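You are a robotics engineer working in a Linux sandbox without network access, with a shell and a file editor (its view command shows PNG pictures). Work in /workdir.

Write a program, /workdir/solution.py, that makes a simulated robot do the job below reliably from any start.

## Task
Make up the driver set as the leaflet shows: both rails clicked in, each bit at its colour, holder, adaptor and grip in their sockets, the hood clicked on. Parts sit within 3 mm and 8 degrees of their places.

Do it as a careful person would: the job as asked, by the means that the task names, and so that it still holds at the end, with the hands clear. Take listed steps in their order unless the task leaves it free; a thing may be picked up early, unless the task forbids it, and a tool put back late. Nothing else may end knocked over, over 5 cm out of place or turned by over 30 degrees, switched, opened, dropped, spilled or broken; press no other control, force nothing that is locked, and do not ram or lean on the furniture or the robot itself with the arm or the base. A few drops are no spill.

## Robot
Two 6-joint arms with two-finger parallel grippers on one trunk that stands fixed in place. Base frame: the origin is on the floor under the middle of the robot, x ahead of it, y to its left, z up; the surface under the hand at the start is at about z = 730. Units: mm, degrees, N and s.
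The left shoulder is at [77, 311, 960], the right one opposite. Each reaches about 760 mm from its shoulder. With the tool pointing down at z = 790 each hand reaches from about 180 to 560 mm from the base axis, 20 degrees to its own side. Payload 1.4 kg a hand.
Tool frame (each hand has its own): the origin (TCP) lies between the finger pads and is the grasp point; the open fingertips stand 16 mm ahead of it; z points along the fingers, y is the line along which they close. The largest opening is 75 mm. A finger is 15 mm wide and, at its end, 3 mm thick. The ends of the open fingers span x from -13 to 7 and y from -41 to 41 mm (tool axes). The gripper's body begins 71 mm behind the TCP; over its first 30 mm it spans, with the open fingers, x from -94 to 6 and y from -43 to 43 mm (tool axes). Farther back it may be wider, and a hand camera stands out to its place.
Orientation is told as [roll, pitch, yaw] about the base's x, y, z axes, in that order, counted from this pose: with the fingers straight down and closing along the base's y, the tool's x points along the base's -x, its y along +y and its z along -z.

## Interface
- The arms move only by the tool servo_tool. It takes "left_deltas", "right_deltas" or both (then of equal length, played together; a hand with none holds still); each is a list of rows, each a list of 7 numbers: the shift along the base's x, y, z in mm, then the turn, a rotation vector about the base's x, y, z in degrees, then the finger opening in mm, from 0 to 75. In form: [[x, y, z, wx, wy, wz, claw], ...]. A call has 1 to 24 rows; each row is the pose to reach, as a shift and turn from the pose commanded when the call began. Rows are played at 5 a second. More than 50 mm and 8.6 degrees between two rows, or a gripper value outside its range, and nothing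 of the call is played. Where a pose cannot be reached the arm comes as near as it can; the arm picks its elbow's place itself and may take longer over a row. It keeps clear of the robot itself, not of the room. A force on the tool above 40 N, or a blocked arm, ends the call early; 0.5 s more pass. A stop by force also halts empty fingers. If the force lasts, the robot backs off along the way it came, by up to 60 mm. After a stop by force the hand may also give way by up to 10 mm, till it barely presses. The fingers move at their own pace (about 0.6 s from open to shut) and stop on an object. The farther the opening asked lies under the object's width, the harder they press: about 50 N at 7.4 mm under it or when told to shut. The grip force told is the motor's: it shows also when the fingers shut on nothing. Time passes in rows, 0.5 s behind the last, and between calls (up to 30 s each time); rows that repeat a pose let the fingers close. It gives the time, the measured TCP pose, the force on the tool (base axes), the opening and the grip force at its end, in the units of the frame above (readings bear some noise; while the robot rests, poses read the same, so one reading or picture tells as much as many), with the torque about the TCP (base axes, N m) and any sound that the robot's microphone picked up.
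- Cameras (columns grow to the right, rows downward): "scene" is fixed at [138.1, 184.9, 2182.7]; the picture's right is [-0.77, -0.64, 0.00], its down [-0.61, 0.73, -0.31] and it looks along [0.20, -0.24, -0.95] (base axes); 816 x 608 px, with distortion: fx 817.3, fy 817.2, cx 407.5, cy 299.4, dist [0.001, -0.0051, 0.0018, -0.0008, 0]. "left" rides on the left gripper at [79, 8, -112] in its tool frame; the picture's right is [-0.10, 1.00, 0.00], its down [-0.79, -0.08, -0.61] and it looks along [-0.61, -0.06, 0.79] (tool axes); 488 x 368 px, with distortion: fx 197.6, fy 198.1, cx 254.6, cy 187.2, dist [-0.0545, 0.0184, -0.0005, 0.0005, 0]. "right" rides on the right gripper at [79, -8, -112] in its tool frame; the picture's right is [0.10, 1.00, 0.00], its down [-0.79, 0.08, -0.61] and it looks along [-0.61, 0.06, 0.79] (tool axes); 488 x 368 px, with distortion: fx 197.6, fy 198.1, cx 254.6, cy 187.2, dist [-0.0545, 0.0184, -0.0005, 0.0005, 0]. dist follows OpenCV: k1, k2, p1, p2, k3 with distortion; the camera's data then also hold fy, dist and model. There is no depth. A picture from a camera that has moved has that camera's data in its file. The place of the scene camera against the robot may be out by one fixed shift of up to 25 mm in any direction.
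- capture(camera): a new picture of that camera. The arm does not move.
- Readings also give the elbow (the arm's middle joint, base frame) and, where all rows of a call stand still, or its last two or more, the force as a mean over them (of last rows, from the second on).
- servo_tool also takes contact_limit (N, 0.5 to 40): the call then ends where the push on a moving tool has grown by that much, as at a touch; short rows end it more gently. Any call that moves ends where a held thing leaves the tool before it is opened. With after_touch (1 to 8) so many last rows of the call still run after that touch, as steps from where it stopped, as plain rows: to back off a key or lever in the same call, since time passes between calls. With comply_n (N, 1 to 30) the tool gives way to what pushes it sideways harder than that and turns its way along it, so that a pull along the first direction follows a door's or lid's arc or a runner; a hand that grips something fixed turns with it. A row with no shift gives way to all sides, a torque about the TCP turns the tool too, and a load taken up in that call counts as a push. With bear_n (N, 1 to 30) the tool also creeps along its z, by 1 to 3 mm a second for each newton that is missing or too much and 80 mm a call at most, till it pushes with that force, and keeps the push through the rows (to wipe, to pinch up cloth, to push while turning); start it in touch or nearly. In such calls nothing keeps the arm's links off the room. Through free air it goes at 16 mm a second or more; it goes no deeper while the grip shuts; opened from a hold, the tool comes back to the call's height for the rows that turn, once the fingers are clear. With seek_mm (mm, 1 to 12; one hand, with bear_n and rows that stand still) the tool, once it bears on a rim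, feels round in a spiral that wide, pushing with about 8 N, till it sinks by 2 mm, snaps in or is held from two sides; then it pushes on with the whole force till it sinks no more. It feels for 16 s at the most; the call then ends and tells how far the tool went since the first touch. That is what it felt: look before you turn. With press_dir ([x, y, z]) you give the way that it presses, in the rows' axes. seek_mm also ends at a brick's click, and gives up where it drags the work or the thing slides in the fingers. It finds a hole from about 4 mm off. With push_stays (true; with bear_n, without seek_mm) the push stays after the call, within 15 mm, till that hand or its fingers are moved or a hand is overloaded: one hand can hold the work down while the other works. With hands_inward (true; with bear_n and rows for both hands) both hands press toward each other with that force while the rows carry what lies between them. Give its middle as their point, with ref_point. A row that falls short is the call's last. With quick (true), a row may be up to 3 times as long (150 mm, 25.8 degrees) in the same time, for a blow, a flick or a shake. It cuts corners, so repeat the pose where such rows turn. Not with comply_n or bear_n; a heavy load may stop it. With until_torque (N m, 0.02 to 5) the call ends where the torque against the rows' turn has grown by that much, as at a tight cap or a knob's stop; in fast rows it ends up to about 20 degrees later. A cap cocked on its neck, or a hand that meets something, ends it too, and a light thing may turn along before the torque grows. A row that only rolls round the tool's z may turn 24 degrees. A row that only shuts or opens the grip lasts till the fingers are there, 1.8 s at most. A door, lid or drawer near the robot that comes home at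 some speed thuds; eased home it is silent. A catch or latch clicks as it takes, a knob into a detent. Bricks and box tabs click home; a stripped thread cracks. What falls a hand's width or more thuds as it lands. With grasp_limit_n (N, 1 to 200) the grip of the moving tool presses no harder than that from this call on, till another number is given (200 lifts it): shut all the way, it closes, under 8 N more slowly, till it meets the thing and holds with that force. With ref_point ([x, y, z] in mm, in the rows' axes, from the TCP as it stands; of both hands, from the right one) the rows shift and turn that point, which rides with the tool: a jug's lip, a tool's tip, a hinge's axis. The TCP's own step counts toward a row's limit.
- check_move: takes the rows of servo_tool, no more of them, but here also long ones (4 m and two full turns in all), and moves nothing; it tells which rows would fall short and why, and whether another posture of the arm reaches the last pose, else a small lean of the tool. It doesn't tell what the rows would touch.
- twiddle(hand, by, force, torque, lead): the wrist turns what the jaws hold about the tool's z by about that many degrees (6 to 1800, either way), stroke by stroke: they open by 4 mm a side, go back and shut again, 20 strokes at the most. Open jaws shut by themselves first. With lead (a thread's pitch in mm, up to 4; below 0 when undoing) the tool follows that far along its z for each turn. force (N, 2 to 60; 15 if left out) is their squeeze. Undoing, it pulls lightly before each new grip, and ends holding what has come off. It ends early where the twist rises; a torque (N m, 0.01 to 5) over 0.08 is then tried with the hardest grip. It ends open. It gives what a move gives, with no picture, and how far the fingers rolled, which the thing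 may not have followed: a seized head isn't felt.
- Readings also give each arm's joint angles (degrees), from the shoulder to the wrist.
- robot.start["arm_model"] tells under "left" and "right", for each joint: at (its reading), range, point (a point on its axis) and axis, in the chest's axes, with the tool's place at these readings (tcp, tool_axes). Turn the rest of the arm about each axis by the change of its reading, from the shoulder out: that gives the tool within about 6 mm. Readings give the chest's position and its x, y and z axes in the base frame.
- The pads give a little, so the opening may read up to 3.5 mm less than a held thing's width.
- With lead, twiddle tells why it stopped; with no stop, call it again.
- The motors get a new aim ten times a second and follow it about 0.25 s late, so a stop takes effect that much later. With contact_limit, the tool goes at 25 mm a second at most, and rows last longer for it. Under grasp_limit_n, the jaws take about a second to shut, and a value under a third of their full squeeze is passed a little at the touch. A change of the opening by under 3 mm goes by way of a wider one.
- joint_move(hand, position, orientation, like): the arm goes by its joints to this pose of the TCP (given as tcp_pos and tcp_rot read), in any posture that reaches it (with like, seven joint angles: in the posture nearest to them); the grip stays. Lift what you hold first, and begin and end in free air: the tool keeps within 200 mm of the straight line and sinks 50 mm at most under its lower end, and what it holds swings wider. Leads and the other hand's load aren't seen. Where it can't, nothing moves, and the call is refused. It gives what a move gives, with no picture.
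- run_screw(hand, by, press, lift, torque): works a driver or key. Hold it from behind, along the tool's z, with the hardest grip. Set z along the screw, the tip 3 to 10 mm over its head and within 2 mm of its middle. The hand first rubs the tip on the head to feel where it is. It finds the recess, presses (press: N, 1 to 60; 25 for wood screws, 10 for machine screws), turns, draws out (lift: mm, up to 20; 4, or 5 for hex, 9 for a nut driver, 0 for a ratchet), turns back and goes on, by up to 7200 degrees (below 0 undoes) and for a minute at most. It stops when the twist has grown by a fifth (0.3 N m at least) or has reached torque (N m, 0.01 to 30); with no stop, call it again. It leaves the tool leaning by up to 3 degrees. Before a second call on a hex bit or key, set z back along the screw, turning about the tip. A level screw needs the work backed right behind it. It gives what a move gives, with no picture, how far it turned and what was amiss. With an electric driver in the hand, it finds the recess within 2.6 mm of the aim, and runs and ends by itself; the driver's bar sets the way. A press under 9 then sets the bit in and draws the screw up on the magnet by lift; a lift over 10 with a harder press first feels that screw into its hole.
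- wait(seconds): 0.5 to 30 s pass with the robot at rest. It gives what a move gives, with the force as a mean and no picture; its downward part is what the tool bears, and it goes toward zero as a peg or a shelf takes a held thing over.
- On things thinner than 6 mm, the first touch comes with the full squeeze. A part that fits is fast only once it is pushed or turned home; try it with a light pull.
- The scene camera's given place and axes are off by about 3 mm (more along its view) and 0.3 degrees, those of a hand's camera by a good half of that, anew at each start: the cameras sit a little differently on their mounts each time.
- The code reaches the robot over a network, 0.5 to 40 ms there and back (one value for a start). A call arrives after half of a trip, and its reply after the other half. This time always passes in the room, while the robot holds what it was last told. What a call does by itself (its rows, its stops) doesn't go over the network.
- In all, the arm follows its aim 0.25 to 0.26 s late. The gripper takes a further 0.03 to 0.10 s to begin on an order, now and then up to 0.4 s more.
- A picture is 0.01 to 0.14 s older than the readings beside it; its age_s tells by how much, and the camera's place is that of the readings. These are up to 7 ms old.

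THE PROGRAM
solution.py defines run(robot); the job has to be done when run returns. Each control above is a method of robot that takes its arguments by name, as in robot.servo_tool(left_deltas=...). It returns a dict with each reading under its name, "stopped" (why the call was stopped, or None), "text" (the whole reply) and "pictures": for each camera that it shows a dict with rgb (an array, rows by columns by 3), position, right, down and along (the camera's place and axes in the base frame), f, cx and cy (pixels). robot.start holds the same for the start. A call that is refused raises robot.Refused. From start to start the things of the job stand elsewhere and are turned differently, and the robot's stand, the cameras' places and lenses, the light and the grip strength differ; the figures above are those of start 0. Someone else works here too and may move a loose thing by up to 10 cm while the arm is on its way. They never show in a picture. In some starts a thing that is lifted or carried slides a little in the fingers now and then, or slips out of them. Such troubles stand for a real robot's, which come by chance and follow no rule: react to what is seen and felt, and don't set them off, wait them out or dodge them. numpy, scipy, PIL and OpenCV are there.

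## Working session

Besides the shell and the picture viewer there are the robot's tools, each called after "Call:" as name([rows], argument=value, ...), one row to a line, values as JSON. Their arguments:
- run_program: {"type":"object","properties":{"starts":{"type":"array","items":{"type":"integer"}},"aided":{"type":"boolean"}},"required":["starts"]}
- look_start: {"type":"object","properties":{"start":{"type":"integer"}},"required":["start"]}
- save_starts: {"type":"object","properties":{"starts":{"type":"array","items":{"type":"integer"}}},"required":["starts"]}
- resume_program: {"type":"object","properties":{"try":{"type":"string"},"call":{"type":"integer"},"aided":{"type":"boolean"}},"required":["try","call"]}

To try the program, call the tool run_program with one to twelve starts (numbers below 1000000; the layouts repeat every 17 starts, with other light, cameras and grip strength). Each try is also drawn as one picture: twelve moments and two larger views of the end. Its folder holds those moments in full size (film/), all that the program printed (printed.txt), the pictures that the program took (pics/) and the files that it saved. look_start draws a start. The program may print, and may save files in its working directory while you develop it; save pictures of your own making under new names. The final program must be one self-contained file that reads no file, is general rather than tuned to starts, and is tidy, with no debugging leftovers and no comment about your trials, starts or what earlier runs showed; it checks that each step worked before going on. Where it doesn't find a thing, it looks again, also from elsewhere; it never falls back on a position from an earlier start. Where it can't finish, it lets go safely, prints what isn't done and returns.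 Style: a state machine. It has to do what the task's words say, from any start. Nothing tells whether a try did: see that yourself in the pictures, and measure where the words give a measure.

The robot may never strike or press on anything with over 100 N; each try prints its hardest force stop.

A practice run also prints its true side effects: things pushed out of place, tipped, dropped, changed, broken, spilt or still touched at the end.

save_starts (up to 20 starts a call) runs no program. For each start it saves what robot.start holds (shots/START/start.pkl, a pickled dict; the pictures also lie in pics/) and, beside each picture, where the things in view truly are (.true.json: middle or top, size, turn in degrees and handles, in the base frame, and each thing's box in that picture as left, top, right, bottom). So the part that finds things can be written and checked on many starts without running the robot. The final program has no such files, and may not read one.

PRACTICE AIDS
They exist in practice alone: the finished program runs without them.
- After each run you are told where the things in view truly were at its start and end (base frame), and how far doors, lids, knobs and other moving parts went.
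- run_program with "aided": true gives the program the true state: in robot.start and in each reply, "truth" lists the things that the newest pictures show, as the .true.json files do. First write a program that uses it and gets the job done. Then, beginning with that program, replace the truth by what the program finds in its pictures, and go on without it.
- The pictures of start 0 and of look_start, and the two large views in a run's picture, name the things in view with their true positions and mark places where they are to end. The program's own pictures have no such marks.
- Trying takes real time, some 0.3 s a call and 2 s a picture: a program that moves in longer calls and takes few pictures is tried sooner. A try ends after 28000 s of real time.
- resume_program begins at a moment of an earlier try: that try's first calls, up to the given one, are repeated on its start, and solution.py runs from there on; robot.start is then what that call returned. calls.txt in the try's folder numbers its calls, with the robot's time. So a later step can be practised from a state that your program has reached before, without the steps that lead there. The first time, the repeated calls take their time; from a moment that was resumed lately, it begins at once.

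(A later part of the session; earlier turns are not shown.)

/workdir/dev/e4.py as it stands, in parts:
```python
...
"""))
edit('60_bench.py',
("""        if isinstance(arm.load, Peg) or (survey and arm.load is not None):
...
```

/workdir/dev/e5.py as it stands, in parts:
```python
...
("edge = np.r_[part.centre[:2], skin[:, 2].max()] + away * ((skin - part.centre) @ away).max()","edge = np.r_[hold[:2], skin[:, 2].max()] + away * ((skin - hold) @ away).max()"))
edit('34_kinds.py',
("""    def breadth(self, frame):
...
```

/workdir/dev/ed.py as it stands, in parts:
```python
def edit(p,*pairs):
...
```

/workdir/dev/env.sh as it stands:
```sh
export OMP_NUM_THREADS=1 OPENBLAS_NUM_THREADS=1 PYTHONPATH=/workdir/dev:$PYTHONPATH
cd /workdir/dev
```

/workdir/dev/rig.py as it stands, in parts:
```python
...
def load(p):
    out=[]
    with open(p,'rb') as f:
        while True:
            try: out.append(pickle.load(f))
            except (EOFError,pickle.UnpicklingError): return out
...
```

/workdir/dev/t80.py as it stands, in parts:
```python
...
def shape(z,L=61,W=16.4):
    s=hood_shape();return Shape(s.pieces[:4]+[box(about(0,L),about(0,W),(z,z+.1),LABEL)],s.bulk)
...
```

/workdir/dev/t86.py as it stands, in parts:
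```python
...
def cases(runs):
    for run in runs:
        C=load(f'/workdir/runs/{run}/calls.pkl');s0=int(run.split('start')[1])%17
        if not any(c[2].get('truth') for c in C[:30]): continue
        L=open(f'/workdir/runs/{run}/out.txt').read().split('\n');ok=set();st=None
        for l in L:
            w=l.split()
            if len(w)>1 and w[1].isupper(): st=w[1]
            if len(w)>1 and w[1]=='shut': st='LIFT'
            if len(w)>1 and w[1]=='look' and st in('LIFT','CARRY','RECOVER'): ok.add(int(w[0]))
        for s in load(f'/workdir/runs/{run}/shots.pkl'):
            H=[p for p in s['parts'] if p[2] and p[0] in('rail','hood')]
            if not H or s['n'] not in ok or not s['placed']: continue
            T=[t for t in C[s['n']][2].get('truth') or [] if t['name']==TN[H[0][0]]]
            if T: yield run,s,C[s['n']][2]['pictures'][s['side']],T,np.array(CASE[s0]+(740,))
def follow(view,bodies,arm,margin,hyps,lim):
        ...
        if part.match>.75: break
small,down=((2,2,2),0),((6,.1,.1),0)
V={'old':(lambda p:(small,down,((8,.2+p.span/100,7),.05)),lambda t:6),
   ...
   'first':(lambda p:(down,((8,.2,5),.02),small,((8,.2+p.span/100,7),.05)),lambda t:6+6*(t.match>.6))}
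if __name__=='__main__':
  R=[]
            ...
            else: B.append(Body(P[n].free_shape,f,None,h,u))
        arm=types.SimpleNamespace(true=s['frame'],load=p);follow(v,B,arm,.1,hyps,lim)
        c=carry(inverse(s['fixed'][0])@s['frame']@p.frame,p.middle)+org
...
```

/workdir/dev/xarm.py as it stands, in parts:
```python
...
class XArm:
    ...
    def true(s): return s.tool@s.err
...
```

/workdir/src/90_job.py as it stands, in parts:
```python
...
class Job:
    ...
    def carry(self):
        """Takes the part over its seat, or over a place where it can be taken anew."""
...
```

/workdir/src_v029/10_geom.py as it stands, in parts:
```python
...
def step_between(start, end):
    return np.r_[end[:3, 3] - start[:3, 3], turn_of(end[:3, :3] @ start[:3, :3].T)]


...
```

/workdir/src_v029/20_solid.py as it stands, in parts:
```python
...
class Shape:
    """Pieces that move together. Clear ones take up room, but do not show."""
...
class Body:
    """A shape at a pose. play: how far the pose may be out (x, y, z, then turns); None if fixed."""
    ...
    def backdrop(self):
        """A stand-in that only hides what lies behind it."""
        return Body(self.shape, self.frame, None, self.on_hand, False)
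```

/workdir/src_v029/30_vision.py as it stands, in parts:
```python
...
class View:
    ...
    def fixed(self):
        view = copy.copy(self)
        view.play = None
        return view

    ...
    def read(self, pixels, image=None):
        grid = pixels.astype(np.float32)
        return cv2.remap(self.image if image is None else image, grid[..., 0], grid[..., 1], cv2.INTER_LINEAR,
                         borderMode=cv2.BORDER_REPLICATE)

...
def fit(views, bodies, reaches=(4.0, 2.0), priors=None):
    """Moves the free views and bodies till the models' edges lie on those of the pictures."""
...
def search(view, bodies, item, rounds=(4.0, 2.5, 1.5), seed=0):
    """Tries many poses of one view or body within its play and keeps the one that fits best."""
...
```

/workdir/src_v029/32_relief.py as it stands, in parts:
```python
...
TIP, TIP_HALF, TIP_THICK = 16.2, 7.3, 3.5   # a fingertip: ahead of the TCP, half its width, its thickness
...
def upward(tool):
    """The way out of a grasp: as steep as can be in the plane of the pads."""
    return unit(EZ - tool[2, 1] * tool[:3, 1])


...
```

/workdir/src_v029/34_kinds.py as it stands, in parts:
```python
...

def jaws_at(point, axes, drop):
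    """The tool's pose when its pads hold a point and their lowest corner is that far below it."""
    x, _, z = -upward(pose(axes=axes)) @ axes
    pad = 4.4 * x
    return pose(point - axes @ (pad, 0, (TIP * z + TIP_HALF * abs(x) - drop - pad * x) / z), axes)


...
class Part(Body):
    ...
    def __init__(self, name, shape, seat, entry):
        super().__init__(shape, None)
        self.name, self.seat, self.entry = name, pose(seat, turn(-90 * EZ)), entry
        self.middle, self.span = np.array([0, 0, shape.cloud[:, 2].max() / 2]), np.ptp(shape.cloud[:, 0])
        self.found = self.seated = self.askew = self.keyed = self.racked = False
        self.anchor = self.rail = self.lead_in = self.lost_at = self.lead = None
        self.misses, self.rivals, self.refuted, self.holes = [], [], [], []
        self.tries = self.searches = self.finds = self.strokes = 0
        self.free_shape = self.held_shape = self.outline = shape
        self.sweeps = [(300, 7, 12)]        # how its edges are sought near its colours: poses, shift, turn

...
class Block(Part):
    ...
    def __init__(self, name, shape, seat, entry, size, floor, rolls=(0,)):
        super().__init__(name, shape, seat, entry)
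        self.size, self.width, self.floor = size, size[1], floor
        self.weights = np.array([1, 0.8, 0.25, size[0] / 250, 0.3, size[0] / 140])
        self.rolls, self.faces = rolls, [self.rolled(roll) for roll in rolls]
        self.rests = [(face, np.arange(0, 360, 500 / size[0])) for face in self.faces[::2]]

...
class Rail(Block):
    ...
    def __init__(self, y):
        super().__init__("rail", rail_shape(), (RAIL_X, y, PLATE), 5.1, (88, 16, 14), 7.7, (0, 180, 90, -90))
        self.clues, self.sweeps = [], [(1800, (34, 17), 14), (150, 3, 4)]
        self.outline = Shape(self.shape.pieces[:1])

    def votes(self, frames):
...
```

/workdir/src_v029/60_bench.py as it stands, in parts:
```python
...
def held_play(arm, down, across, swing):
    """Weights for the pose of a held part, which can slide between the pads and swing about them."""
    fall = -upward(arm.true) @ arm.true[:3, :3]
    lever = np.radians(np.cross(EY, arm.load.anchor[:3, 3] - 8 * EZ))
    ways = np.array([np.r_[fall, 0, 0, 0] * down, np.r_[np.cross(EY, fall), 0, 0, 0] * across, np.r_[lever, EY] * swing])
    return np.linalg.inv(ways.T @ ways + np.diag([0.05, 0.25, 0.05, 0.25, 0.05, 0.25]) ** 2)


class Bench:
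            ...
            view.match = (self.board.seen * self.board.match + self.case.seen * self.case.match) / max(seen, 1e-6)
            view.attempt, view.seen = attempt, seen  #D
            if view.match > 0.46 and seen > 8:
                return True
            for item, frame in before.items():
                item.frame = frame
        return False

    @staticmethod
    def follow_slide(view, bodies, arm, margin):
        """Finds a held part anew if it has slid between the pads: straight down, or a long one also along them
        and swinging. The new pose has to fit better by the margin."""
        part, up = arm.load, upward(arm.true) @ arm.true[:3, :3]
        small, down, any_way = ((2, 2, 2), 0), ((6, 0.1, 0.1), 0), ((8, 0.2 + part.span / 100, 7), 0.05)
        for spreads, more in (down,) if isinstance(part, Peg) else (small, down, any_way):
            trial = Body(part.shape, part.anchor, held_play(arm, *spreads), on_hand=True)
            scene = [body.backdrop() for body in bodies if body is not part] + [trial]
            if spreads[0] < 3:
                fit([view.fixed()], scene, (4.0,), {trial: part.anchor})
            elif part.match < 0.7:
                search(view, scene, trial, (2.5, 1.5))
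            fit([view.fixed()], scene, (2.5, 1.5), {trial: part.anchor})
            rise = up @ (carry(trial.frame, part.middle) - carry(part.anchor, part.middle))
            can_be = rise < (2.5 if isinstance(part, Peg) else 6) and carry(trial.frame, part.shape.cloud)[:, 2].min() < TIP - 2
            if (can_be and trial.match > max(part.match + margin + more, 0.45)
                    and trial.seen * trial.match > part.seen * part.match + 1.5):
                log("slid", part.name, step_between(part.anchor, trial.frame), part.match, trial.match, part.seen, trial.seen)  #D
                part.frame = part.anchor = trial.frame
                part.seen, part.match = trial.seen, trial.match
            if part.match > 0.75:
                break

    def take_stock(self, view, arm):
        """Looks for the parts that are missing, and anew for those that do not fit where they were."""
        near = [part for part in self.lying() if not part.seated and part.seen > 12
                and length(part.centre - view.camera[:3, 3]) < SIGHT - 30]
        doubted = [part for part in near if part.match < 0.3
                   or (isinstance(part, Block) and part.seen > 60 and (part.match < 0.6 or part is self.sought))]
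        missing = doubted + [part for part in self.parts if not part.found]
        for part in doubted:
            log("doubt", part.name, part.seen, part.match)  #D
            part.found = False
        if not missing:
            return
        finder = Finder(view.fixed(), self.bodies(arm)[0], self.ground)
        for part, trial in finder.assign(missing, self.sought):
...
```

```bash
cd /workdir; . dev/env.sh; ls /workdir/runs/0[23]*/calls.pkl | cut -d/ -f4 | cut -d_ -f1 | uniq -c | tr '\n' ' '; df -h /workdir | tail -1; sed -i "s|    for run in runs:|    for run in runs:\n        if not os.path.exists(f'/workdir/runs/{run}/calls.pkl'): continue|" t86.py; cat > t86s.py <<'EOF'
import pickle,numpy as np
R=pickle.load(open('/workdir/v/t86_a.pkl','rb'))+pickle.load(open('/workdir/v/t86_b.pkl','rb'))
N=list(R[0][3])
for k in('rail','hood'):
    E=np.array([[r[3][n][0] for n in N] for r in R if r[2]==k]);print(k,len(E),N,(E>2.5).sum(0),(E>4).sum(0),E.clip(0,8).mean(0).round(2))
for r in R:
    e=[r[3][n][0] for n in N[1:]]
    if np.ptp(e)>1: print(r[0],r[1],r[2],' '.join('%.1f/%.2f'%r[3][n] for n in N))
EOF
python3 t86.py '/workdir/runs/0[23][0-489]_start*' a; python3 t86s.py
```

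```text
      6 020       8 021       4 022       8 023       6 024       6 025       1 026      10 028       6 029      10 030      10 034      10 035       1 036      10 037 /dev/vda        252G   17G   65G  21% /
rail 601 ['none', 'old', 'rise', 'swing', 'narrow', 'first'] [101  73  73  73  74  82] [55 41 41 41 41 45] [1.79 1.61 1.61 1.62 1.61 1.68]
hood 218 ['none', 'old', 'rise', 'swing', 'narrow', 'first'] [77 72 72 72 73 71] [43 41 41 41 42 37] [2.57 2.5  2.5  2.5  2.52 2.45]
020_start0 142 rail 1.8/0.78 0.4/0.92 0.4/0.92 0.4/0.92 0.4/0.92 1.8/0.78
020_start0 661 hood 4.4/0.36 4.3/0.77 4.3/0.77 4.3/0.77 4.3/0.77 2.5/0.85
020_start1 675 hood 3.4/0.33 4.8/0.48 4.8/0.48 4.8/0.48 4.8/0.48 3.5/0.48
020_start1 793 hood 2.8/0.76 1.4/0.88 1.4/0.88 1.4/0.88 1.4/0.88 2.8/0.76
020_start4 777 hood 4.3/0.66 0.9/0.82 0.9/0.82 0.9/0.82 4.3/0.66 0.9/0.82
020_start8 39 rail 4.6/0.20 1.2/0.79 1.2/0.79 1.2/0.79 1.2/0.79 3.5/0.82
020_start8 63 rail 1.3/0.75 0.3/0.91 0.3/0.91 0.3/0.91 0.3/0.91 1.5/0.89
020_start8 83 rail 1.4/0.72 0.4/0.84 0.4/0.84 0.4/0.84 0.4/0.84 1.7/0.86
020_start9 70 rail 2.7/0.35 0.8/0.87 0.8/0.87 0.8/0.87 0.8/0.87 2.6/0.90
020_start9 510 hood 3.7/0.71 1.1/0.88 1.1/0.88 1.1/0.88 1.1/0.88 2.9/0.81
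021_start12 51 rail 3.3/0.50 1.7/0.81 1.7/0.81 1.7/0.81 1.7/0.81 3.7/0.76
021_start13 637 hood 5.0/0.67 2.7/0.88 2.7/0.88 2.7/0.88 2.7/0.88 3.9/0.83
021_start7 39 rail 4.3/0.16 3.6/0.51 3.6/0.51 3.6/0.51 3.6/0.51 7.1/0.61
021_start7 99 rail 2.8/0.34 1.2/0.72 1.2/0.72 1.2/0.72 1.2/0.72 3.0/0.69
021_start7 101 rail 1.9/0.66 0.4/0.80 0.4/0.80 0.4/0.80 0.4/0.80 2.0/0.78
022_start8 40 rail 1.9/0.40 1.0/0.83 1.0/0.83 1.0/0.83 1.0/0.83 2.1/0.84
024_start12 94 rail 5.9/0.44 5.7/0.61 5.7/0.61 5.7/0.61 5.7/0.61 4.2/0.64
024_start15 83 rail 6.1/0.37 8.4/0.55 8.4/0.55 8.4/0.55 8.4/0.55 4.9/0.59
024_start48 90 rail 2.5/0.60 0.8/0.73 0.8/0.73 0.8/0.73 0.8/0.73 2.4/0.74
028_start21 73 rail 2.5/0.17 1.7/0.63 1.7/0.63 1.7/0.63 1.7/0.63 2.8/0.63
028_start32 97 rail 4.1/0.55 2.5/0.87 2.5/0.87 2.5/0.87 2.5/0.87 4.8/0.82
029_start38 77 rail 3.3/0.69 0.7/0.87 0.7/0.87 0.7/0.87 0.7/0.87 3.4/0.87
029_start43 71 rail 1.8/0.63 0.5/0.76 0.5/0.76 0.5/0.76 0.5/0.76 2.0/0.77
030_start51 111 rail 3.6/0.17 0.8/0.76 0.8/0.76 2.1/0.71 1.0/0.75 2.1/0.71
030_start52 43 rail 6.1/0.36 2.7/0.93 2.7/0.93 2.8/0.93 2.8/0.93 4.4/0.86
030_start57 414 hood 3.4/0.52 7.7/0.83 7.7/0.83 7.7/0.83 7.7/0.83 1.0/0.85
030_start59 38 rail 2.1/0.68 0.9/0.80 0.9/0.80 0.9/0.80 0.9/0.80 2.0/0.80
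030_start59 123 rail 6.8/0.26 6.8/0.26 17.1/0.62 17.1/0.62 17.1/0.62 17.1/0.62
030_start59 213 rail 0.4/0.66 1.3/0.79 1.3/0.79 1.3/0.79 1.3/0.79 0.2/0.79
030_start66 134 rail 5.9/0.31 1.6/0.71 1.6/0.71 1.6/0.71 1.6/0.71 2.7/0.67
034_start82 158 rail 5.6/0.26 5.6/0.26 5.6/0.26 4.6/0.48 5.6/0.26 4.6/0.48
034_start93 59 rail 2.8/0.24 1.2/0.75 1.2/0.75 1.2/0.75 1.2/0.75 2.8/0.69
034_start99 110 rail 2.9/0.25 1.8/0.50 1.8/0.50 1.8/0.50 2.9/0.25 1.8/0.50
037_start119 662 hood 6.7/0.48 6.5/0.64 6.5/0.64 6.5/0.79 6.5/0.64 1.6/0.81
037_start126 52 rail 8.5/0.06 8.5/0.06 5.0/0.65 5.0/0.65 5.0/0.65 5.0/0.65
037_start127 94 rail 5.4/0.65 5.4/0.65 5.4/0.65 6.8/0.77 5.4/0.65 6.8/0.77
037_start127 117 rail 0.9/0.63 0.9/0.63 0.9/0.63 2.4/0.77 2.5/0.78 2.4/0.77
037_start131 52 rail 3.9/0.27 0.8/0.70 0.8/0.70 0.8/0.70 0.8/0.70 3.8/0.62
037_start134 89 rail 6.7/0.37 3.4/0.79 3.4/0.79 3.4/0.79 1.6/0.53 3.7/0.80
```

```bash
cd /workdir; . dev/env.sh; python3 - <<'EOF'
s=open('t86.py').read()
s=s.replace("small,down=((2,2,2),0)",'''def par(view,bodies,arm,margin,hyps,lim):
  part,up=arm.load,upward(arm.true)@arm.true[:3,:3]
  for group in hyps(part):
    best=None
    for spreads,more in group:
        trial=Body(part.shape,part.anchor,held_play(arm,*spreads),on_hand=True)
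        scene=[b.backdrop() for b in bodies if b is not part]+[trial]
        if spreads[0]<3: fit([view.fixed()],scene,(4.0,),{trial:part.anchor})
        elif part.match<0.7: search(view,scene,trial,(2.5,1.5))
        fit([view.fixed()],scene,(2.5,1.5),{trial:part.anchor})
        rise=up@(carry(trial.frame,part.middle)-carry(part.anchor,part.middle))
        can=rise<lim(trial) and carry(trial.frame,part.shape.cloud)[:,2].min()<TIP-2
        trial.score=trial.match-more
        if can and trial.match>max(part.match+margin+more,.45) and trial.seen*trial.match>part.seen*part.match+1.5 and (best is None or trial.score>best.score): best=trial
    if best: part.frame=part.anchor=best.frame;part.seen,part.match=best.seen,best.match
    if part.match>.75: break
small,down=((2,2,2),0)''')
a=s.index("V={");b=s.index("if __name__")
s=s[:a]+'''sw=((8,.2,5),.02);anyw=lambda p:((8,.2+p.span/100,7),.05);L6=lambda t:6;L12=lambda t:6+4*(t.match>.6)
V={'old':(lambda p:[[small],[down],[anyw(p)]],L6),
   'par':(lambda p:[[small,down,sw,anyw(p)]],L12),
   'par2':(lambda p:[[small,down,sw,anyw(p)],[small]],L12),
   'par3':(lambda p:[[small,down,sw],[anyw(p)]],L12),
   'par4':(lambda p:[[small,sw],[small,anyw(p)]],L12)}
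'''+s[b:]
s=s.replace("follow(v,B,arm","par(v,B,arm")
open('t86.py','w').write(s)
EOF
(python3 t86.py '/workdir/runs/02*_start*' a &  python3 t86.py '/workdir/runs/03*_start*' b; wait); python3 t86s.py
```

```text
rail 618 ['none', 'old', 'par', 'par2', 'par3', 'par4'] [107  78  80  80  79  80] [60 46 49 49 48 49] [1.83 1.65 1.68 1.68 1.66 1.68]
hood 218 ['none', 'old', 'par', 'par2', 'par3', 'par4'] [77 72 70 70 70 70] [43 41 38 38 39 39] [2.57 2.5  2.45 2.45 2.48 2.48]
020_start0 661 hood 4.4/0.36 4.3/0.77 2.5/0.85 2.5/0.85 2.5/0.85 2.5/0.86
020_start4 976 hood 7.4/0.54 9.5/0.65 2.9/0.81 2.9/0.81 9.5/0.65 9.5/0.65
020_start8 39 rail 4.6/0.20 1.2/0.79 3.5/0.82 3.5/0.82 3.5/0.82 3.3/0.82
020_start9 70 rail 2.7/0.35 0.8/0.87 2.5/0.93 2.5/0.93 2.5/0.93 2.5/0.93
021_start7 39 rail 4.3/0.16 3.6/0.51 7.1/0.61 7.1/0.61 7.1/0.61 7.1/0.61
022_start15 99 rail 7.7/0.30 1.4/0.58 1.4/0.58 1.4/0.58 1.4/0.58 5.1/0.60
022_start8 40 rail 1.9/0.40 1.0/0.83 2.1/0.84 2.1/0.84 2.1/0.84 2.1/0.85
024_start12 94 rail 5.9/0.44 5.7/0.61 8.2/0.70 8.2/0.70 4.2/0.64 6.4/0.64
024_start15 83 rail 6.1/0.37 8.4/0.55 4.9/0.59 4.9/0.59 4.9/0.59 4.9/0.59
029_start43 71 rail 1.8/0.63 0.5/0.76 2.0/0.77 2.0/0.77 2.0/0.77 0.5/0.76
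030_start51 111 rail 3.6/0.17 0.8/0.76 0.8/0.76 0.8/0.76 2.1/0.71 2.1/0.71
030_start52 43 rail 6.1/0.36 2.7/0.93 4.4/0.90 4.4/0.90 4.4/0.90 4.4/0.90
030_start59 125 rail 5.8/0.41 1.8/0.80 3.8/0.57 3.8/0.57 1.8/0.80 1.8/0.80
030_start59 213 rail 0.4/0.66 1.3/0.79 0.2/0.79 0.2/0.79 0.2/0.79 1.3/0.79
034_start76 132 rail 7.4/0.41 4.7/0.69 6.1/0.74 6.1/0.74 4.7/0.69 6.1/0.74
034_start82 158 rail 5.6/0.26 5.6/0.26 4.6/0.48 4.6/0.48 4.6/0.48 4.6/0.48
037_start119 662 hood 6.7/0.48 6.5/0.64 2.1/0.80 2.1/0.80 2.1/0.80 2.1/0.80
037_start126 52 rail 8.5/0.06 8.5/0.06 5.0/0.65 5.0/0.65 5.0/0.65 8.5/0.06
037_start127 94 rail 5.4/0.65 5.4/0.65 6.8/0.77 6.8/0.77 6.8/0.77 6.8/0.77
037_start127 117 rail 0.9/0.63 0.9/0.63 2.4/0.77 2.4/0.77 2.4/0.77 2.4/0.77
037_start134 89 rail 6.7/0.37 3.4/0.79 7.0/0.65 7.0/0.65 3.4/0.79 7.0/0.79
```

```bash
cd /workdir; . dev/env.sh; cat > /tmp/e.py <<'EOF'
from ed import edit
s=open('/workdir/src/60_bench.py').read()
a=s.index("    @staticmethod\n    def follow_slide");b=s.index("    def take_stock")
edit('60_bench.py',(s[a:b],'''    @staticmethod
    def follow_slide(view, bodies, arm, margin):
        """Finds a held part anew if it has slid between the pads. Of each round of ways in which it can have slid
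        the best one counts, if it fits better than the pose before by the margin."""
        part, up = arm.load, upward(arm.true) @ arm.true[:3, :3]
        others = [body.backdrop() for body in bodies if body is not part]
        for slides in part.slides:
            better = []
            for spreads, handicap in slides:
                trial = Body(part.shape, part.anchor, held_play(arm, *spreads), on_hand=True)
                if spreads[0] < 3:
                    fit([view.fixed()], others + [trial], (4.0,), {trial: part.anchor})
                elif part.match < 0.7:
                    search(view, others + [trial], trial, (2.5, 1.5))
                fit([view.fixed()], others + [trial], (2.5, 1.5), {trial: part.anchor})
                rise = up @ (carry(trial.frame, part.middle) - carry(part.anchor, part.middle))
                if (rise < (2.5 if isinstance(part, Peg) else 6 + 4 * (trial.match > 0.6))
                        and carry(trial.frame, part.shape.cloud)[:, 2].min() < TIP - 2
                        and trial.match > max(part.match + margin + handicap, 0.45)
                        and trial.seen * trial.match > part.seen * part.match + 1.5):
                    better.append((trial.match - handicap, trial))
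            if better:
                trial = max(better, key=lambda pair: pair[0])[1]
                log("slid", part.name, step_between(part.anchor, trial.frame), part.match, trial.match, part.seen, trial.seen)  #D
                part.frame = part.anchor = trial.frame
                part.seen, part.match = trial.seen, trial.match
            if part.match > 0.75:
                break

'''))
edit('34_kinds.py',
('''def jaws_at(point''','''# How a held part can have slid: how far down, across and swinging, and the handicap of that guess.
SHIFTED, SUNK, SWUNG = ((2, 2, 2), 0), ((6, 0.1, 0.1), 0), ((8, 0.2, 5), 0.02)


def jaws_at(point'''),
('''        self.sweeps = [(300, 7, 12)] ''','''        self.slides = [[SUNK]]
        self.sweeps = [(300, 7, 12)] '''),
('''        self.rests = [(face, np.arange''','''        self.slides = [[SHIFTED, SUNK, SWUNG, ((8, 2.2, 7), 0.05)]]
        self.rests = [(face, np.arange'''),
('''        self.outline = Shape(self.shape.pieces[:1])
''','''        self.slides = [[SHIFTED], [SUNK], [((8, 1.1, 7), 0.05)]]
        self.outline = Shape(self.shape.pieces[:1])
'''))
EOF
python3 /tmp/e.py; cd /workdir; python3 build.py; cat src/70_plan.py; cat src/32_relief.py
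```

```text
2523 lines


# ---------------------------------------------------------------------------------------------
# Planning: which hand takes a part how, and where it is put down if it has to be taken anew.
# ---------------------------------------------------------------------------------------------

PICK_GAP, LEAVE_GAP = 6.5, 3.5              # how far each finger stands off a part
DETOUR, DEAD_END = 6.0, 200.0               # the cost of putting a part down, and of not getting on from there
DRAWING, HOOK = 5.0, 6.0                    # the cost of drawing a part nearer, and how deep fingers hook behind it
NEAREST_FLOOR = 290.0                       # nothing is put down nearer to the robot than this

Way = collections.namedtuple("Way", "cost arm grasp release rest")     # rest is None if it ends in the seat


class Planner:
    """Plans for one part among the things as they stand now."""

    def __init__(self, bench, arms, part):
        self.bench, self.arms, self.part = bench, arms, part
        self.relief = bench.relief(without=part)

    def costs(self, arm, frames, grasps, gap):
        """How awkward it is to hold the part at each frame (rows) by each grasp (columns)."""
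        tools = frames[:, None] @ grasps.tools
        out = np.full(tools.shape[:2], np.inf)
        rows, columns = np.nonzero(tools[..., 2, 2] < -0.35)
        tools = tools[rows, columns]
        room = arm.solve(tools)[1] if len(tools) else np.zeros(0)
        rows, columns, tools, room = (values[room > 0] for values in (rows, columns, tools, room))
        lean = np.degrees(np.arctan2(-tools[:, 2, 0], -tools[:, 2, 2]))
        cost = 5 * (1 - room / 42).clip(0) ** 2 + 8 * (1 - room / 13).clip(0) ** 2 + ((lean - 18) / 28) ** 2
        for some in np.array_split(np.arange(len(tools)), len(tools) // 3000 + 1):
            points = hand_at(opened(tools[some], gap), np.minimum(grasps.widths[columns[some]] + 2 * gap, WIDE_OPEN))
            free = ~self.relief.touches(points, HAND_GRADES).any(1)
            some, near = some[free], self.relief.touches(points[free], HAND_GRADES + 1).sum(1)
            out[rows[some], columns[some]] = cost[some] + 0.5 * np.sqrt(near)
        return out

    def seat_costs(self, arm, grasps):
        """The seats (rows) by each grasp. A foot whose turn is not known needs room to be twisted."""
        seats = self.bench.seat_of(self.part) @ self.part.seats()
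        out = np.full((len(seats), len(grasps.rows)), np.inf)
        if grasps.final.any():
            out[:, grasps.final] = self.costs(arm, seats, grasps.only(grasps.final), LEAVE_GAP)
        if self.part.lead_in and not self.part.keyed:
            out = 0.6 * out + 0.4 * np.maximum(np.roll(out, 1, 0), np.roll(out, -1, 0))
        return out

    def floors(self, rest):
        """Level poses on open ground at which the part has room to rest like this."""
        outline = carry(rest, self.part.shape.cloud)[:, :2]
        low, high = outline.min(0) - 8, outline.max(0) + 8
        spots = lattice(range(-170, 171, 34), range(-340, 341, 40), [0])
        spots[spots[:, 0] < BOARD_X[0], 2] = -BOARD_THICK
        frames = self.bench.board.frame @ level_poses(spots, range(0, 360, 30))
        patch = lattice(*(np.linspace(a, b, int((b - a) / 5) + 2) for a, b in zip(low, high)), [0])
        rise = self.relief.under(carry_each(frames, patch)) - frames[:, 2:3, 3]
        frames = frames[(np.abs(rise) < 1).all(1) & (frames[:, 0, 3] > NEAREST_FLOOR)]
        central = self.bench.on_board(0, 0) * (0.8, 0.5, 1)
        return frames[np.argsort(np.linalg.norm(frames[:, :3, 3] - central, axis=1), kind="stable")[:420]]

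    def detours(self, firsts, stages, regrasps):
        """Poses to let the part go at, how it rests then, and for each arm's grasps the cost of all that follows."""
        floors = [self.floors(rest) for rest, _ in stages]
        rests, releases = (np.concatenate([floor @ stage[k] for floor, stage in zip(floors, stages)]) for k in (0, 1))
        releases = shifted(releases, EZ)
        extra = DETOUR + 4 * np.abs(rests - releases)[:, :3, :3].max((1, 2))
        plain = self.part.grasps.only(self.part.grasps.plain)
        takes = {arm: self.costs(arm, rests, plain, PICK_GAP) + plain.costs for arm in self.arms}
        puts = {arm: self.costs(arm, releases, plain, LEAVE_GAP) for arm in self.arms if regrasps > 1}
        ahead = {arm: self.seat_costs(arm, plain).min(0) for arm in self.arms}
        for _ in range(regrasps):
            left = extra + np.min([(takes[arm] + ahead[arm]).min(1, initial=DEAD_END) for arm in self.arms], axis=0)
            ahead = {arm: np.minimum(ahead[arm], (puts[arm] + left[:, None]).min(0)) for arm in puts}
        return releases, rests, {arm: self.costs(arm, releases, grasps, LEAVE_GAP) + left[:, None]
                                 for arm, grasps in firsts.items()}

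    def best_way(self, firsts, spent, stages):
        """The cheapest way into the seat that begins with one of these grasps."""
        best, level = None, [stage for stage in stages if stage[0][2, 2] > 0.9] or stages
        for regrasps, good_enough in ((0, DETOUR + 5), (1, 2 * DETOUR + 14), (3, 0)):
            if regrasps:
                releases, rests, tables = self.detours(firsts, level if regrasps == 1 else stages, regrasps)
            else:
                releases = self.bench.seat_of(self.part) @ self.part.seats()
                rests, tables = [None] * len(releases), {arm: self.seat_costs(arm, firsts[arm]) for arm in firsts}
            for arm, table in tables.items():
                total = table + spent[arm]
                if total.min(initial=np.inf) < (best.cost if best else np.inf):
                    row, column = np.unravel_index(total.argmin(), total.shape)
                    best = Way(total.min(), arm, column, releases[row], rests[row])
            if best and best.cost < good_enough:
                break
        return best

    def pick(self):
        """The arm and the grasp with which to take the part from where it rests, if there are any."""
        grasps, choices, firsts, spent = self.part.grasps, {}, {}, {}
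        for arm in self.arms:
            cost = self.costs(arm, self.part.frame[None], grasps, PICK_GAP)[0] + grasps.costs + arm.parked * 0.7
            for side, tool in self.part.misses:
                cost += 3 * (side == arm.side) * (np.abs(grasps.tools - tool)[:, :3, :3].max((1, 2)) < 0.25)
            chosen = np.isfinite(cost) & (np.argsort(np.argsort(cost)) < 200)
            if chosen.any():
                choices[arm], spent[arm] = grasps.only(chosen).rows, cost[chosen]
                firsts[arm] = Grasps(self.part.held_by(row[0], row[3]) for row in choices[arm])
        way = self.best_way(firsts, spent, self.part.stages()) if firsts else None
        self.way = way  #D
        return way and (way.arm, choices[way.arm][way.grasp])

    def pick_costs(self, frames):
        """How awkward it is at best to take the part from each of these poses."""
        grasps = self.part.grasps
        return np.min([(self.costs(arm, frames, grasps, PICK_GAP) + grasps.costs).min(1) for arm in self.arms], axis=0)

    def stroke(self):
        """How shut fingers, hooked behind a lying part, draw it to where it is far easier to take:
        the arm, its pose on the part and the shift."""
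        part, best = self.part, None
        hold, along = part.lie()
        if part.askew or abs(along[2]) > 0.5:
            return None
        bar = self.pick_costs(part.frame[None])[0] + 2 * len(part.misses) - DRAWING * (1 + part.strokes)
        skin, across = carry(part.frame, part.shape.skin), unit(np.cross(along, EZ))
        away = across * np.sign(across[0])
        edge = np.r_[hold[:2], skin[:, 2].max()] + away * ((skin - hold) @ away).max()

        def is_free(shift):
            under = self.relief.under(np.vstack([part.centre, skin]) + np.linspace(0, shift, 40)[:, None])
            return np.abs(np.r_[under[:, 0], under.max()] - skin[:, 2].min()).max() < 2

        shifts = np.array(list(filter(is_free, -np.outer((10, 16, 25, 45, 70, 95, 120), away))) if bar > 2 else [])
        if not len(shifts):
            return None
        paths = shifted(np.tile(part.frame, (5, len(shifts), 1, 1)), np.linspace(0 * shifts, shifts, 5))
        ahead = self.pick_costs(paths[-1]) + np.linalg.norm(shifts, axis=1) / 70
        for arm, lean, roll in itertools.product(self.arms, range(46, 63, 4), (90, -90)):
            axes, tip = tool_axes(azimuth(away), lean, roll), edge + away * (HOOK * np.tan(np.radians(lean)) + 3)
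            tool = pose(tip - HOOK * EZ - axes @ (0, -np.sign(axes[2, 1]) * TIP_THICK, TIP), axes)
            touch = Grasps([(inverse(part.frame) @ tool, 0.0, 0.0, False, False)])
            on_the_way = self.costs(arm, np.concatenate(paths), touch, 0.0).reshape(5, -1).max(0)
            total = ahead + 0.3 * on_the_way + (lean / 45) ** 2
            if total.min() < bar:
                bar, best = total.min(), (arm, touch.tools[0], shifts[total.argmin()])
        return best

    def delivery(self, arm, final):
        """Where to take the part that this arm holds. If all else fails, it is laid down as it hangs."""
        part, hanging = self.part, pose(axes=(arm.true @ self.part.frame)[:3, :3])
        firsts = {arm: Grasps([(inverse(part.frame), part.breadth(part.frame), 0.0, final, False)])}
        hand = hand_at(hanging @ firsts[arm].tools, [arm.opening + 2 * LEAVE_GAP])[0] - 4 * EZ
        hanging[2, 3] = -np.vstack([hand, carry(hanging, part.shape.cloud)])[:, 2].min()
        return (self.best_way(firsts, {arm: 0.0}, part.stages())
                or self.best_way(firsts, {arm: 0.0}, [(hanging, hanging)]))

    def twists(self, arm):
        """Steps by which the held part can be twisted in its hole: first the way with more room, then back."""
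        frame, angles = arm.true @ self.part.frame, np.arange(8, 57, 8)
        grasp = Grasps([(inverse(self.part.frame), self.part.width, 0.0, True, False)])
        rooms = []
        for sense in (1, -1):
            frames = frame @ level_poses([(0, 0, 0)], sense * angles)
            rooms.append((int(np.cumprod(np.isfinite(self.costs(arm, frames, grasp, 0.0)[:, 0])).sum()), sense))
        (less, _), (more, sense) = sorted(rooms)
        return [8 * sense] * more + [-8 * sense] * (more + min(less, 7 - more))


# ---------------------------------------------------------------------------------------------
# Free room: a map of heights, and the hand as a cloud of points.
# ---------------------------------------------------------------------------------------------

TIP, TIP_HALF, TIP_THICK = 16.2, 7.3, 3.5   # a fingertip: ahead of the TCP, half its width, its thickness
TRUNK = 200.0, 850.0                        # how far forward and how high the robot's stand is kept clear
MARGINS = ((1, 0.2), (3, 2.5), (9, 8.0), (20, 18.0))        # grades of clearance: sideways, upward


class Relief:
    """How high things stand around the board, as it is and widened by each grade of clearance."""

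    def __init__(self, board, bodies):
        self.corner = np.r_[board.frame[:2, 3] - (400, 750), 0]
        self.height = np.full((850, 1500), board.frame[2, 3] - BOARD_THICK, np.float32)
        self.height[:max(int(TRUNK[0] - self.corner[0]), 0)] = TRUNK[1]
        for body in bodies:
            for piece in body.shape.bulk:
                self.add(piece, shifted(body.frame, -self.corner))
        grown, done, self.grades = self.height, 0, []
        for sideways, upward in MARGINS:
            size = (2 * (sideways - done) + 1,) * 2
            grown = cv2.dilate(grown, cv2.getStructuringElement(cv2.MORPH_ELLIPSE if sideways < 10 else 0, size))
            self.grades.append(grown + np.float32(upward))
            done = sideways
        self.grades = np.array(self.grades)

    def add(self, piece, frame):
        corners = carry(frame, piece.corners)
        low = np.clip(np.floor(corners[:, :2].min(0)), 0, self.height.shape).astype(int)
        high = np.clip(np.ceil(corners[:, :2].max(0)) + 1, 0, self.height.shape).astype(int)
        if (high <= low).any():
            return
        covered = np.zeros(high - low, np.uint8)
        cv2.fillConvexPoly(covered, cv2.convexHull(np.int32((corners[:, 1::-1] - low[::-1]) * 8)), 1, cv2.LINE_8, 3)
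        x, y = np.ogrid[low[0]:high[0], low[1]:high[1]]
        top = np.full(covered.shape, corners[:, 2].max())
        for normal, offset in zip(piece.normals @ frame[:3, :3].T, piece.offsets):
            if normal[2] > 0.3:
                top = np.minimum(top, (offset + normal @ frame[:3, 3] - normal[0] * x - normal[1] * y) / normal[2])
        patch = self.height[low[0]:high[0], low[1]:high[1]]
        np.maximum(patch, top, out=patch, where=covered > 0, casting="unsafe")

    def cells(self, points):
        at = np.clip(points[..., :2] - np.float32(self.corner[:2] - 0.5), 0, np.float32(self.height.shape) - 1)
        return at[..., 0].astype(np.int32), at[..., 1].astype(np.int32)

    def under(self, points):
        return self.height[self.cells(points)]

    def touches(self, points, grade):
        """Which points lack the clearance of their grade."""
        return points[..., 2] < self.grades[(grade, *self.cells(points))]

    def laid(self, part, frame):
        """The pose in which a part comes to rest from this one, lowered and tipped."""
        points, centre = carry(frame, part.shape.skin), carry(frame, part.middle)
        points = points[points[:, 2] < min(centre[2], points[:, 2].min() + 12)]
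        rise, to_x, to_y = linprog([1, 0, 0], -np.c_[np.ones(len(points)), points[:, :2] - centre[:2]],
                                   points[:, 2] - self.under(points), bounds=[(None, None), (-0.5, 0.5), (-0.5, 0.5)]).x
        return nudged(pose(centre), np.r_[0, 0, rise, np.degrees([to_y, -to_x, 0])]) @ pose(-centre) @ frame


def hand_cloud():
    """Points on the shut hand, how each moves with the opening, and the grade of clearance it needs."""
    points, sides, grades = [], [], []
    depths, fars, thicks = (-44.5, -12.2, 0, 10, TIP), (-60, -28.3, -17, -8.5, -TIP_HALF), (21.3, 7.3, 5, 3.6, TIP_THICK)
    for side, z in itertools.product((1, -1), (TIP, 12, 7, 2, -4, -12, -22, -33, -44.5)):
        far, thick = np.interp(z, depths, fars), np.interp(z, depths, thicks)
        across = np.linspace(TIP_HALF, far, 4 if z > 0 else 5)
        ring = [(x, side * thick, z) for x in across] + [(x, 0, z) for x in across[[0, -1]]]
        points, sides, grades = points + ring, sides + [side / 2] * len(ring), grades + [int(z < -5)] * len(ring)
    body = [(x, y, z) for x, y, z in lattice(np.linspace(-94, 8, 6), np.linspace(-46, 46, 5), (-64, -100))
            if abs(y) > 40 or abs(x + 43) > 45]
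    body += [(50 * np.cos(a) - 44, 50 * np.sin(a), z) for a, z in lattice(np.arange(8) * np.pi / 4, (-140, -190, -240))]
    body += [(79, 0, -112) + turn(-EY * 37.6) @ corner for corner in lattice((-17, 17), (-25, 0, 25), (-22, 3))]
    body += [(25, 0, -145), (55, 0, -135)]
    return (np.float32(points + body), np.float32(np.outer(sides + [0] * len(body), EY)),
            np.array(grades + [2] * len(body)))


HAND, HAND_SPREAD, HAND_GRADES = hand_cloud()


def hand_at(tools, openings):
    """The hand's cloud at each of these poses and openings."""
    return carry_each(tools, HAND + np.float32(openings).reshape(-1, 1, 1) * HAND_SPREAD)


def upward(tool):
    """The way out of a grasp: as steep as can be in the plane of the pads."""
    return unit(EZ - tool[2, 1] * tool[:3, 1])


def opened(tools, gap):
    """Where a hand with sloping jaws has to be so that its lower finger stays put as they open."""
    return shifted(tools, gap * np.clip(tools[..., 2:3, 1] / 0.25, -1, 1) * tools[..., :3, 1])
```

```bash
cd /workdir; . dev/env.sh; python3 - <<'EOF'
import glob,re,collections
tot=0
for f in sorted(glob.glob('/workdir/runs/0[1-3]*_start*/out.txt')):
    T=open(f).read()
    if 'DROP' in T or int(f.split('/')[-2][:3])<16: continue
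    L=T.split('\n');tot+=1;st=None;ng=0;ev=[]
    for i,l in enumerate(L):
        w=l.split()
        if len(w)>2 and w[1].isupper() and w[1] not in('SETBACK','END'): st=' '.join(w[1:-1])
        if len(w)>2 and w[1]=='shut': ng+=1;last=w[2]
        if 'SETBACK' in l and ('empty' in l or 'left' in l.split(':')[-1] or 'slip' in l): ev.append('%s g%d %s shut %s: %s'%(w[0],ng,st,last,' '.join(w[2:])[-50:]))
    if ev: print(f.split('/')[-2],ev)
print(tot)
EOF
```

```text
016_start1 ['495 g15 GRASP adaptor shut 0.00: the jaws are empty']
020_start8 ['130 g4 GRASP rail shut 0.00: the jaws are empty', '146 g5 GRASP rail shut 0.00: the jaws are empty']
021_start14 ['55 g1 GRASP rail shut 0.00: the jaws are empty', '126 g2 GRASP rail shut 0.00: the jaws are empty']
021_start15 ['45 g1 GRASP rail shut 0.00: the jaws are empty']
022_start15 ['77 g2 GRASP rail shut 0.00: the jaws are empty']
023_start12 ['53 g1 GRASP rail shut 17.70: e tool; the commanded pose is now the measured one', '55 g1 RECOVER rail shut 17.70: the jaws are empty']
023_start3 ['56 g2 GRASP rail shut 0.00: the jaws are empty']
024_start14 ['38 g1 GRASP rail shut 0.00: the jaws are empty']
024_start15 ['67 g2 GRASP rail shut 0.00: the jaws are empty']
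024_start29 ['94 g1 GRASP rail shut 17.70: e tool; the commanded pose is now the measured one', '96 g1 RECOVER rail shut 17.70: the jaws are empty']
025_start65 ['82 g1 GRASP rail shut 14.50: e tool; the commanded pose is now the measured one']
026_start65 ['81 g1 GRASP rail shut 18.00: e tool; the commanded pose is now the measured one']
028_start0 ['591 g17 GRASP hood shut 18.90: e tool; the commanded pose is now the measured one', '593 g17 RECOVER hood shut 18.90: e tool; the commanded pose is now the measured one']
028_start22 ['538 g16 GRASP hood shut 57.80: e tool; the commanded pose is now the measured one', '540 g16 RECOVER hood shut 57.80: the jaws are empty']
028_start32 ['80 g2 GRASP rail shut 0.00: the jaws are empty', '102 g3 SET_DOWN rail shut 13.40: e tool; the commanded pose is now the measured one', '104 g3 RECOVER rail shut 13.40: the jaws are empty']
028_start46 ['79 g1 SET_DOWN rail shut 15.20: e tool; the commanded pose is now the measured one', '81 g1 RECOVER rail shut 15.20: the jaws are empty']
030_start66 ['114 g1 GRASP rail shut 3.60: the jaws are empty']
034_start75 ['106 g2 CARRY rail shut 14.90: e tool; the commanded pose is now the measured one', '108 g2 RECOVER rail shut 14.90: the jaws are empty']
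034_start83 ['69 g2 GRASP rail shut 0.00: the jaws are empty']
035_start105 ['71 g2 GRASP rail shut 0.00: the jaws are empty']
035_start111 ['94 g1 GRASP rail shut 0.00: the jaws are empty']
037_start134 ['74 g2 GRASP rail shut 0.00: the jaws are empty']
94
```

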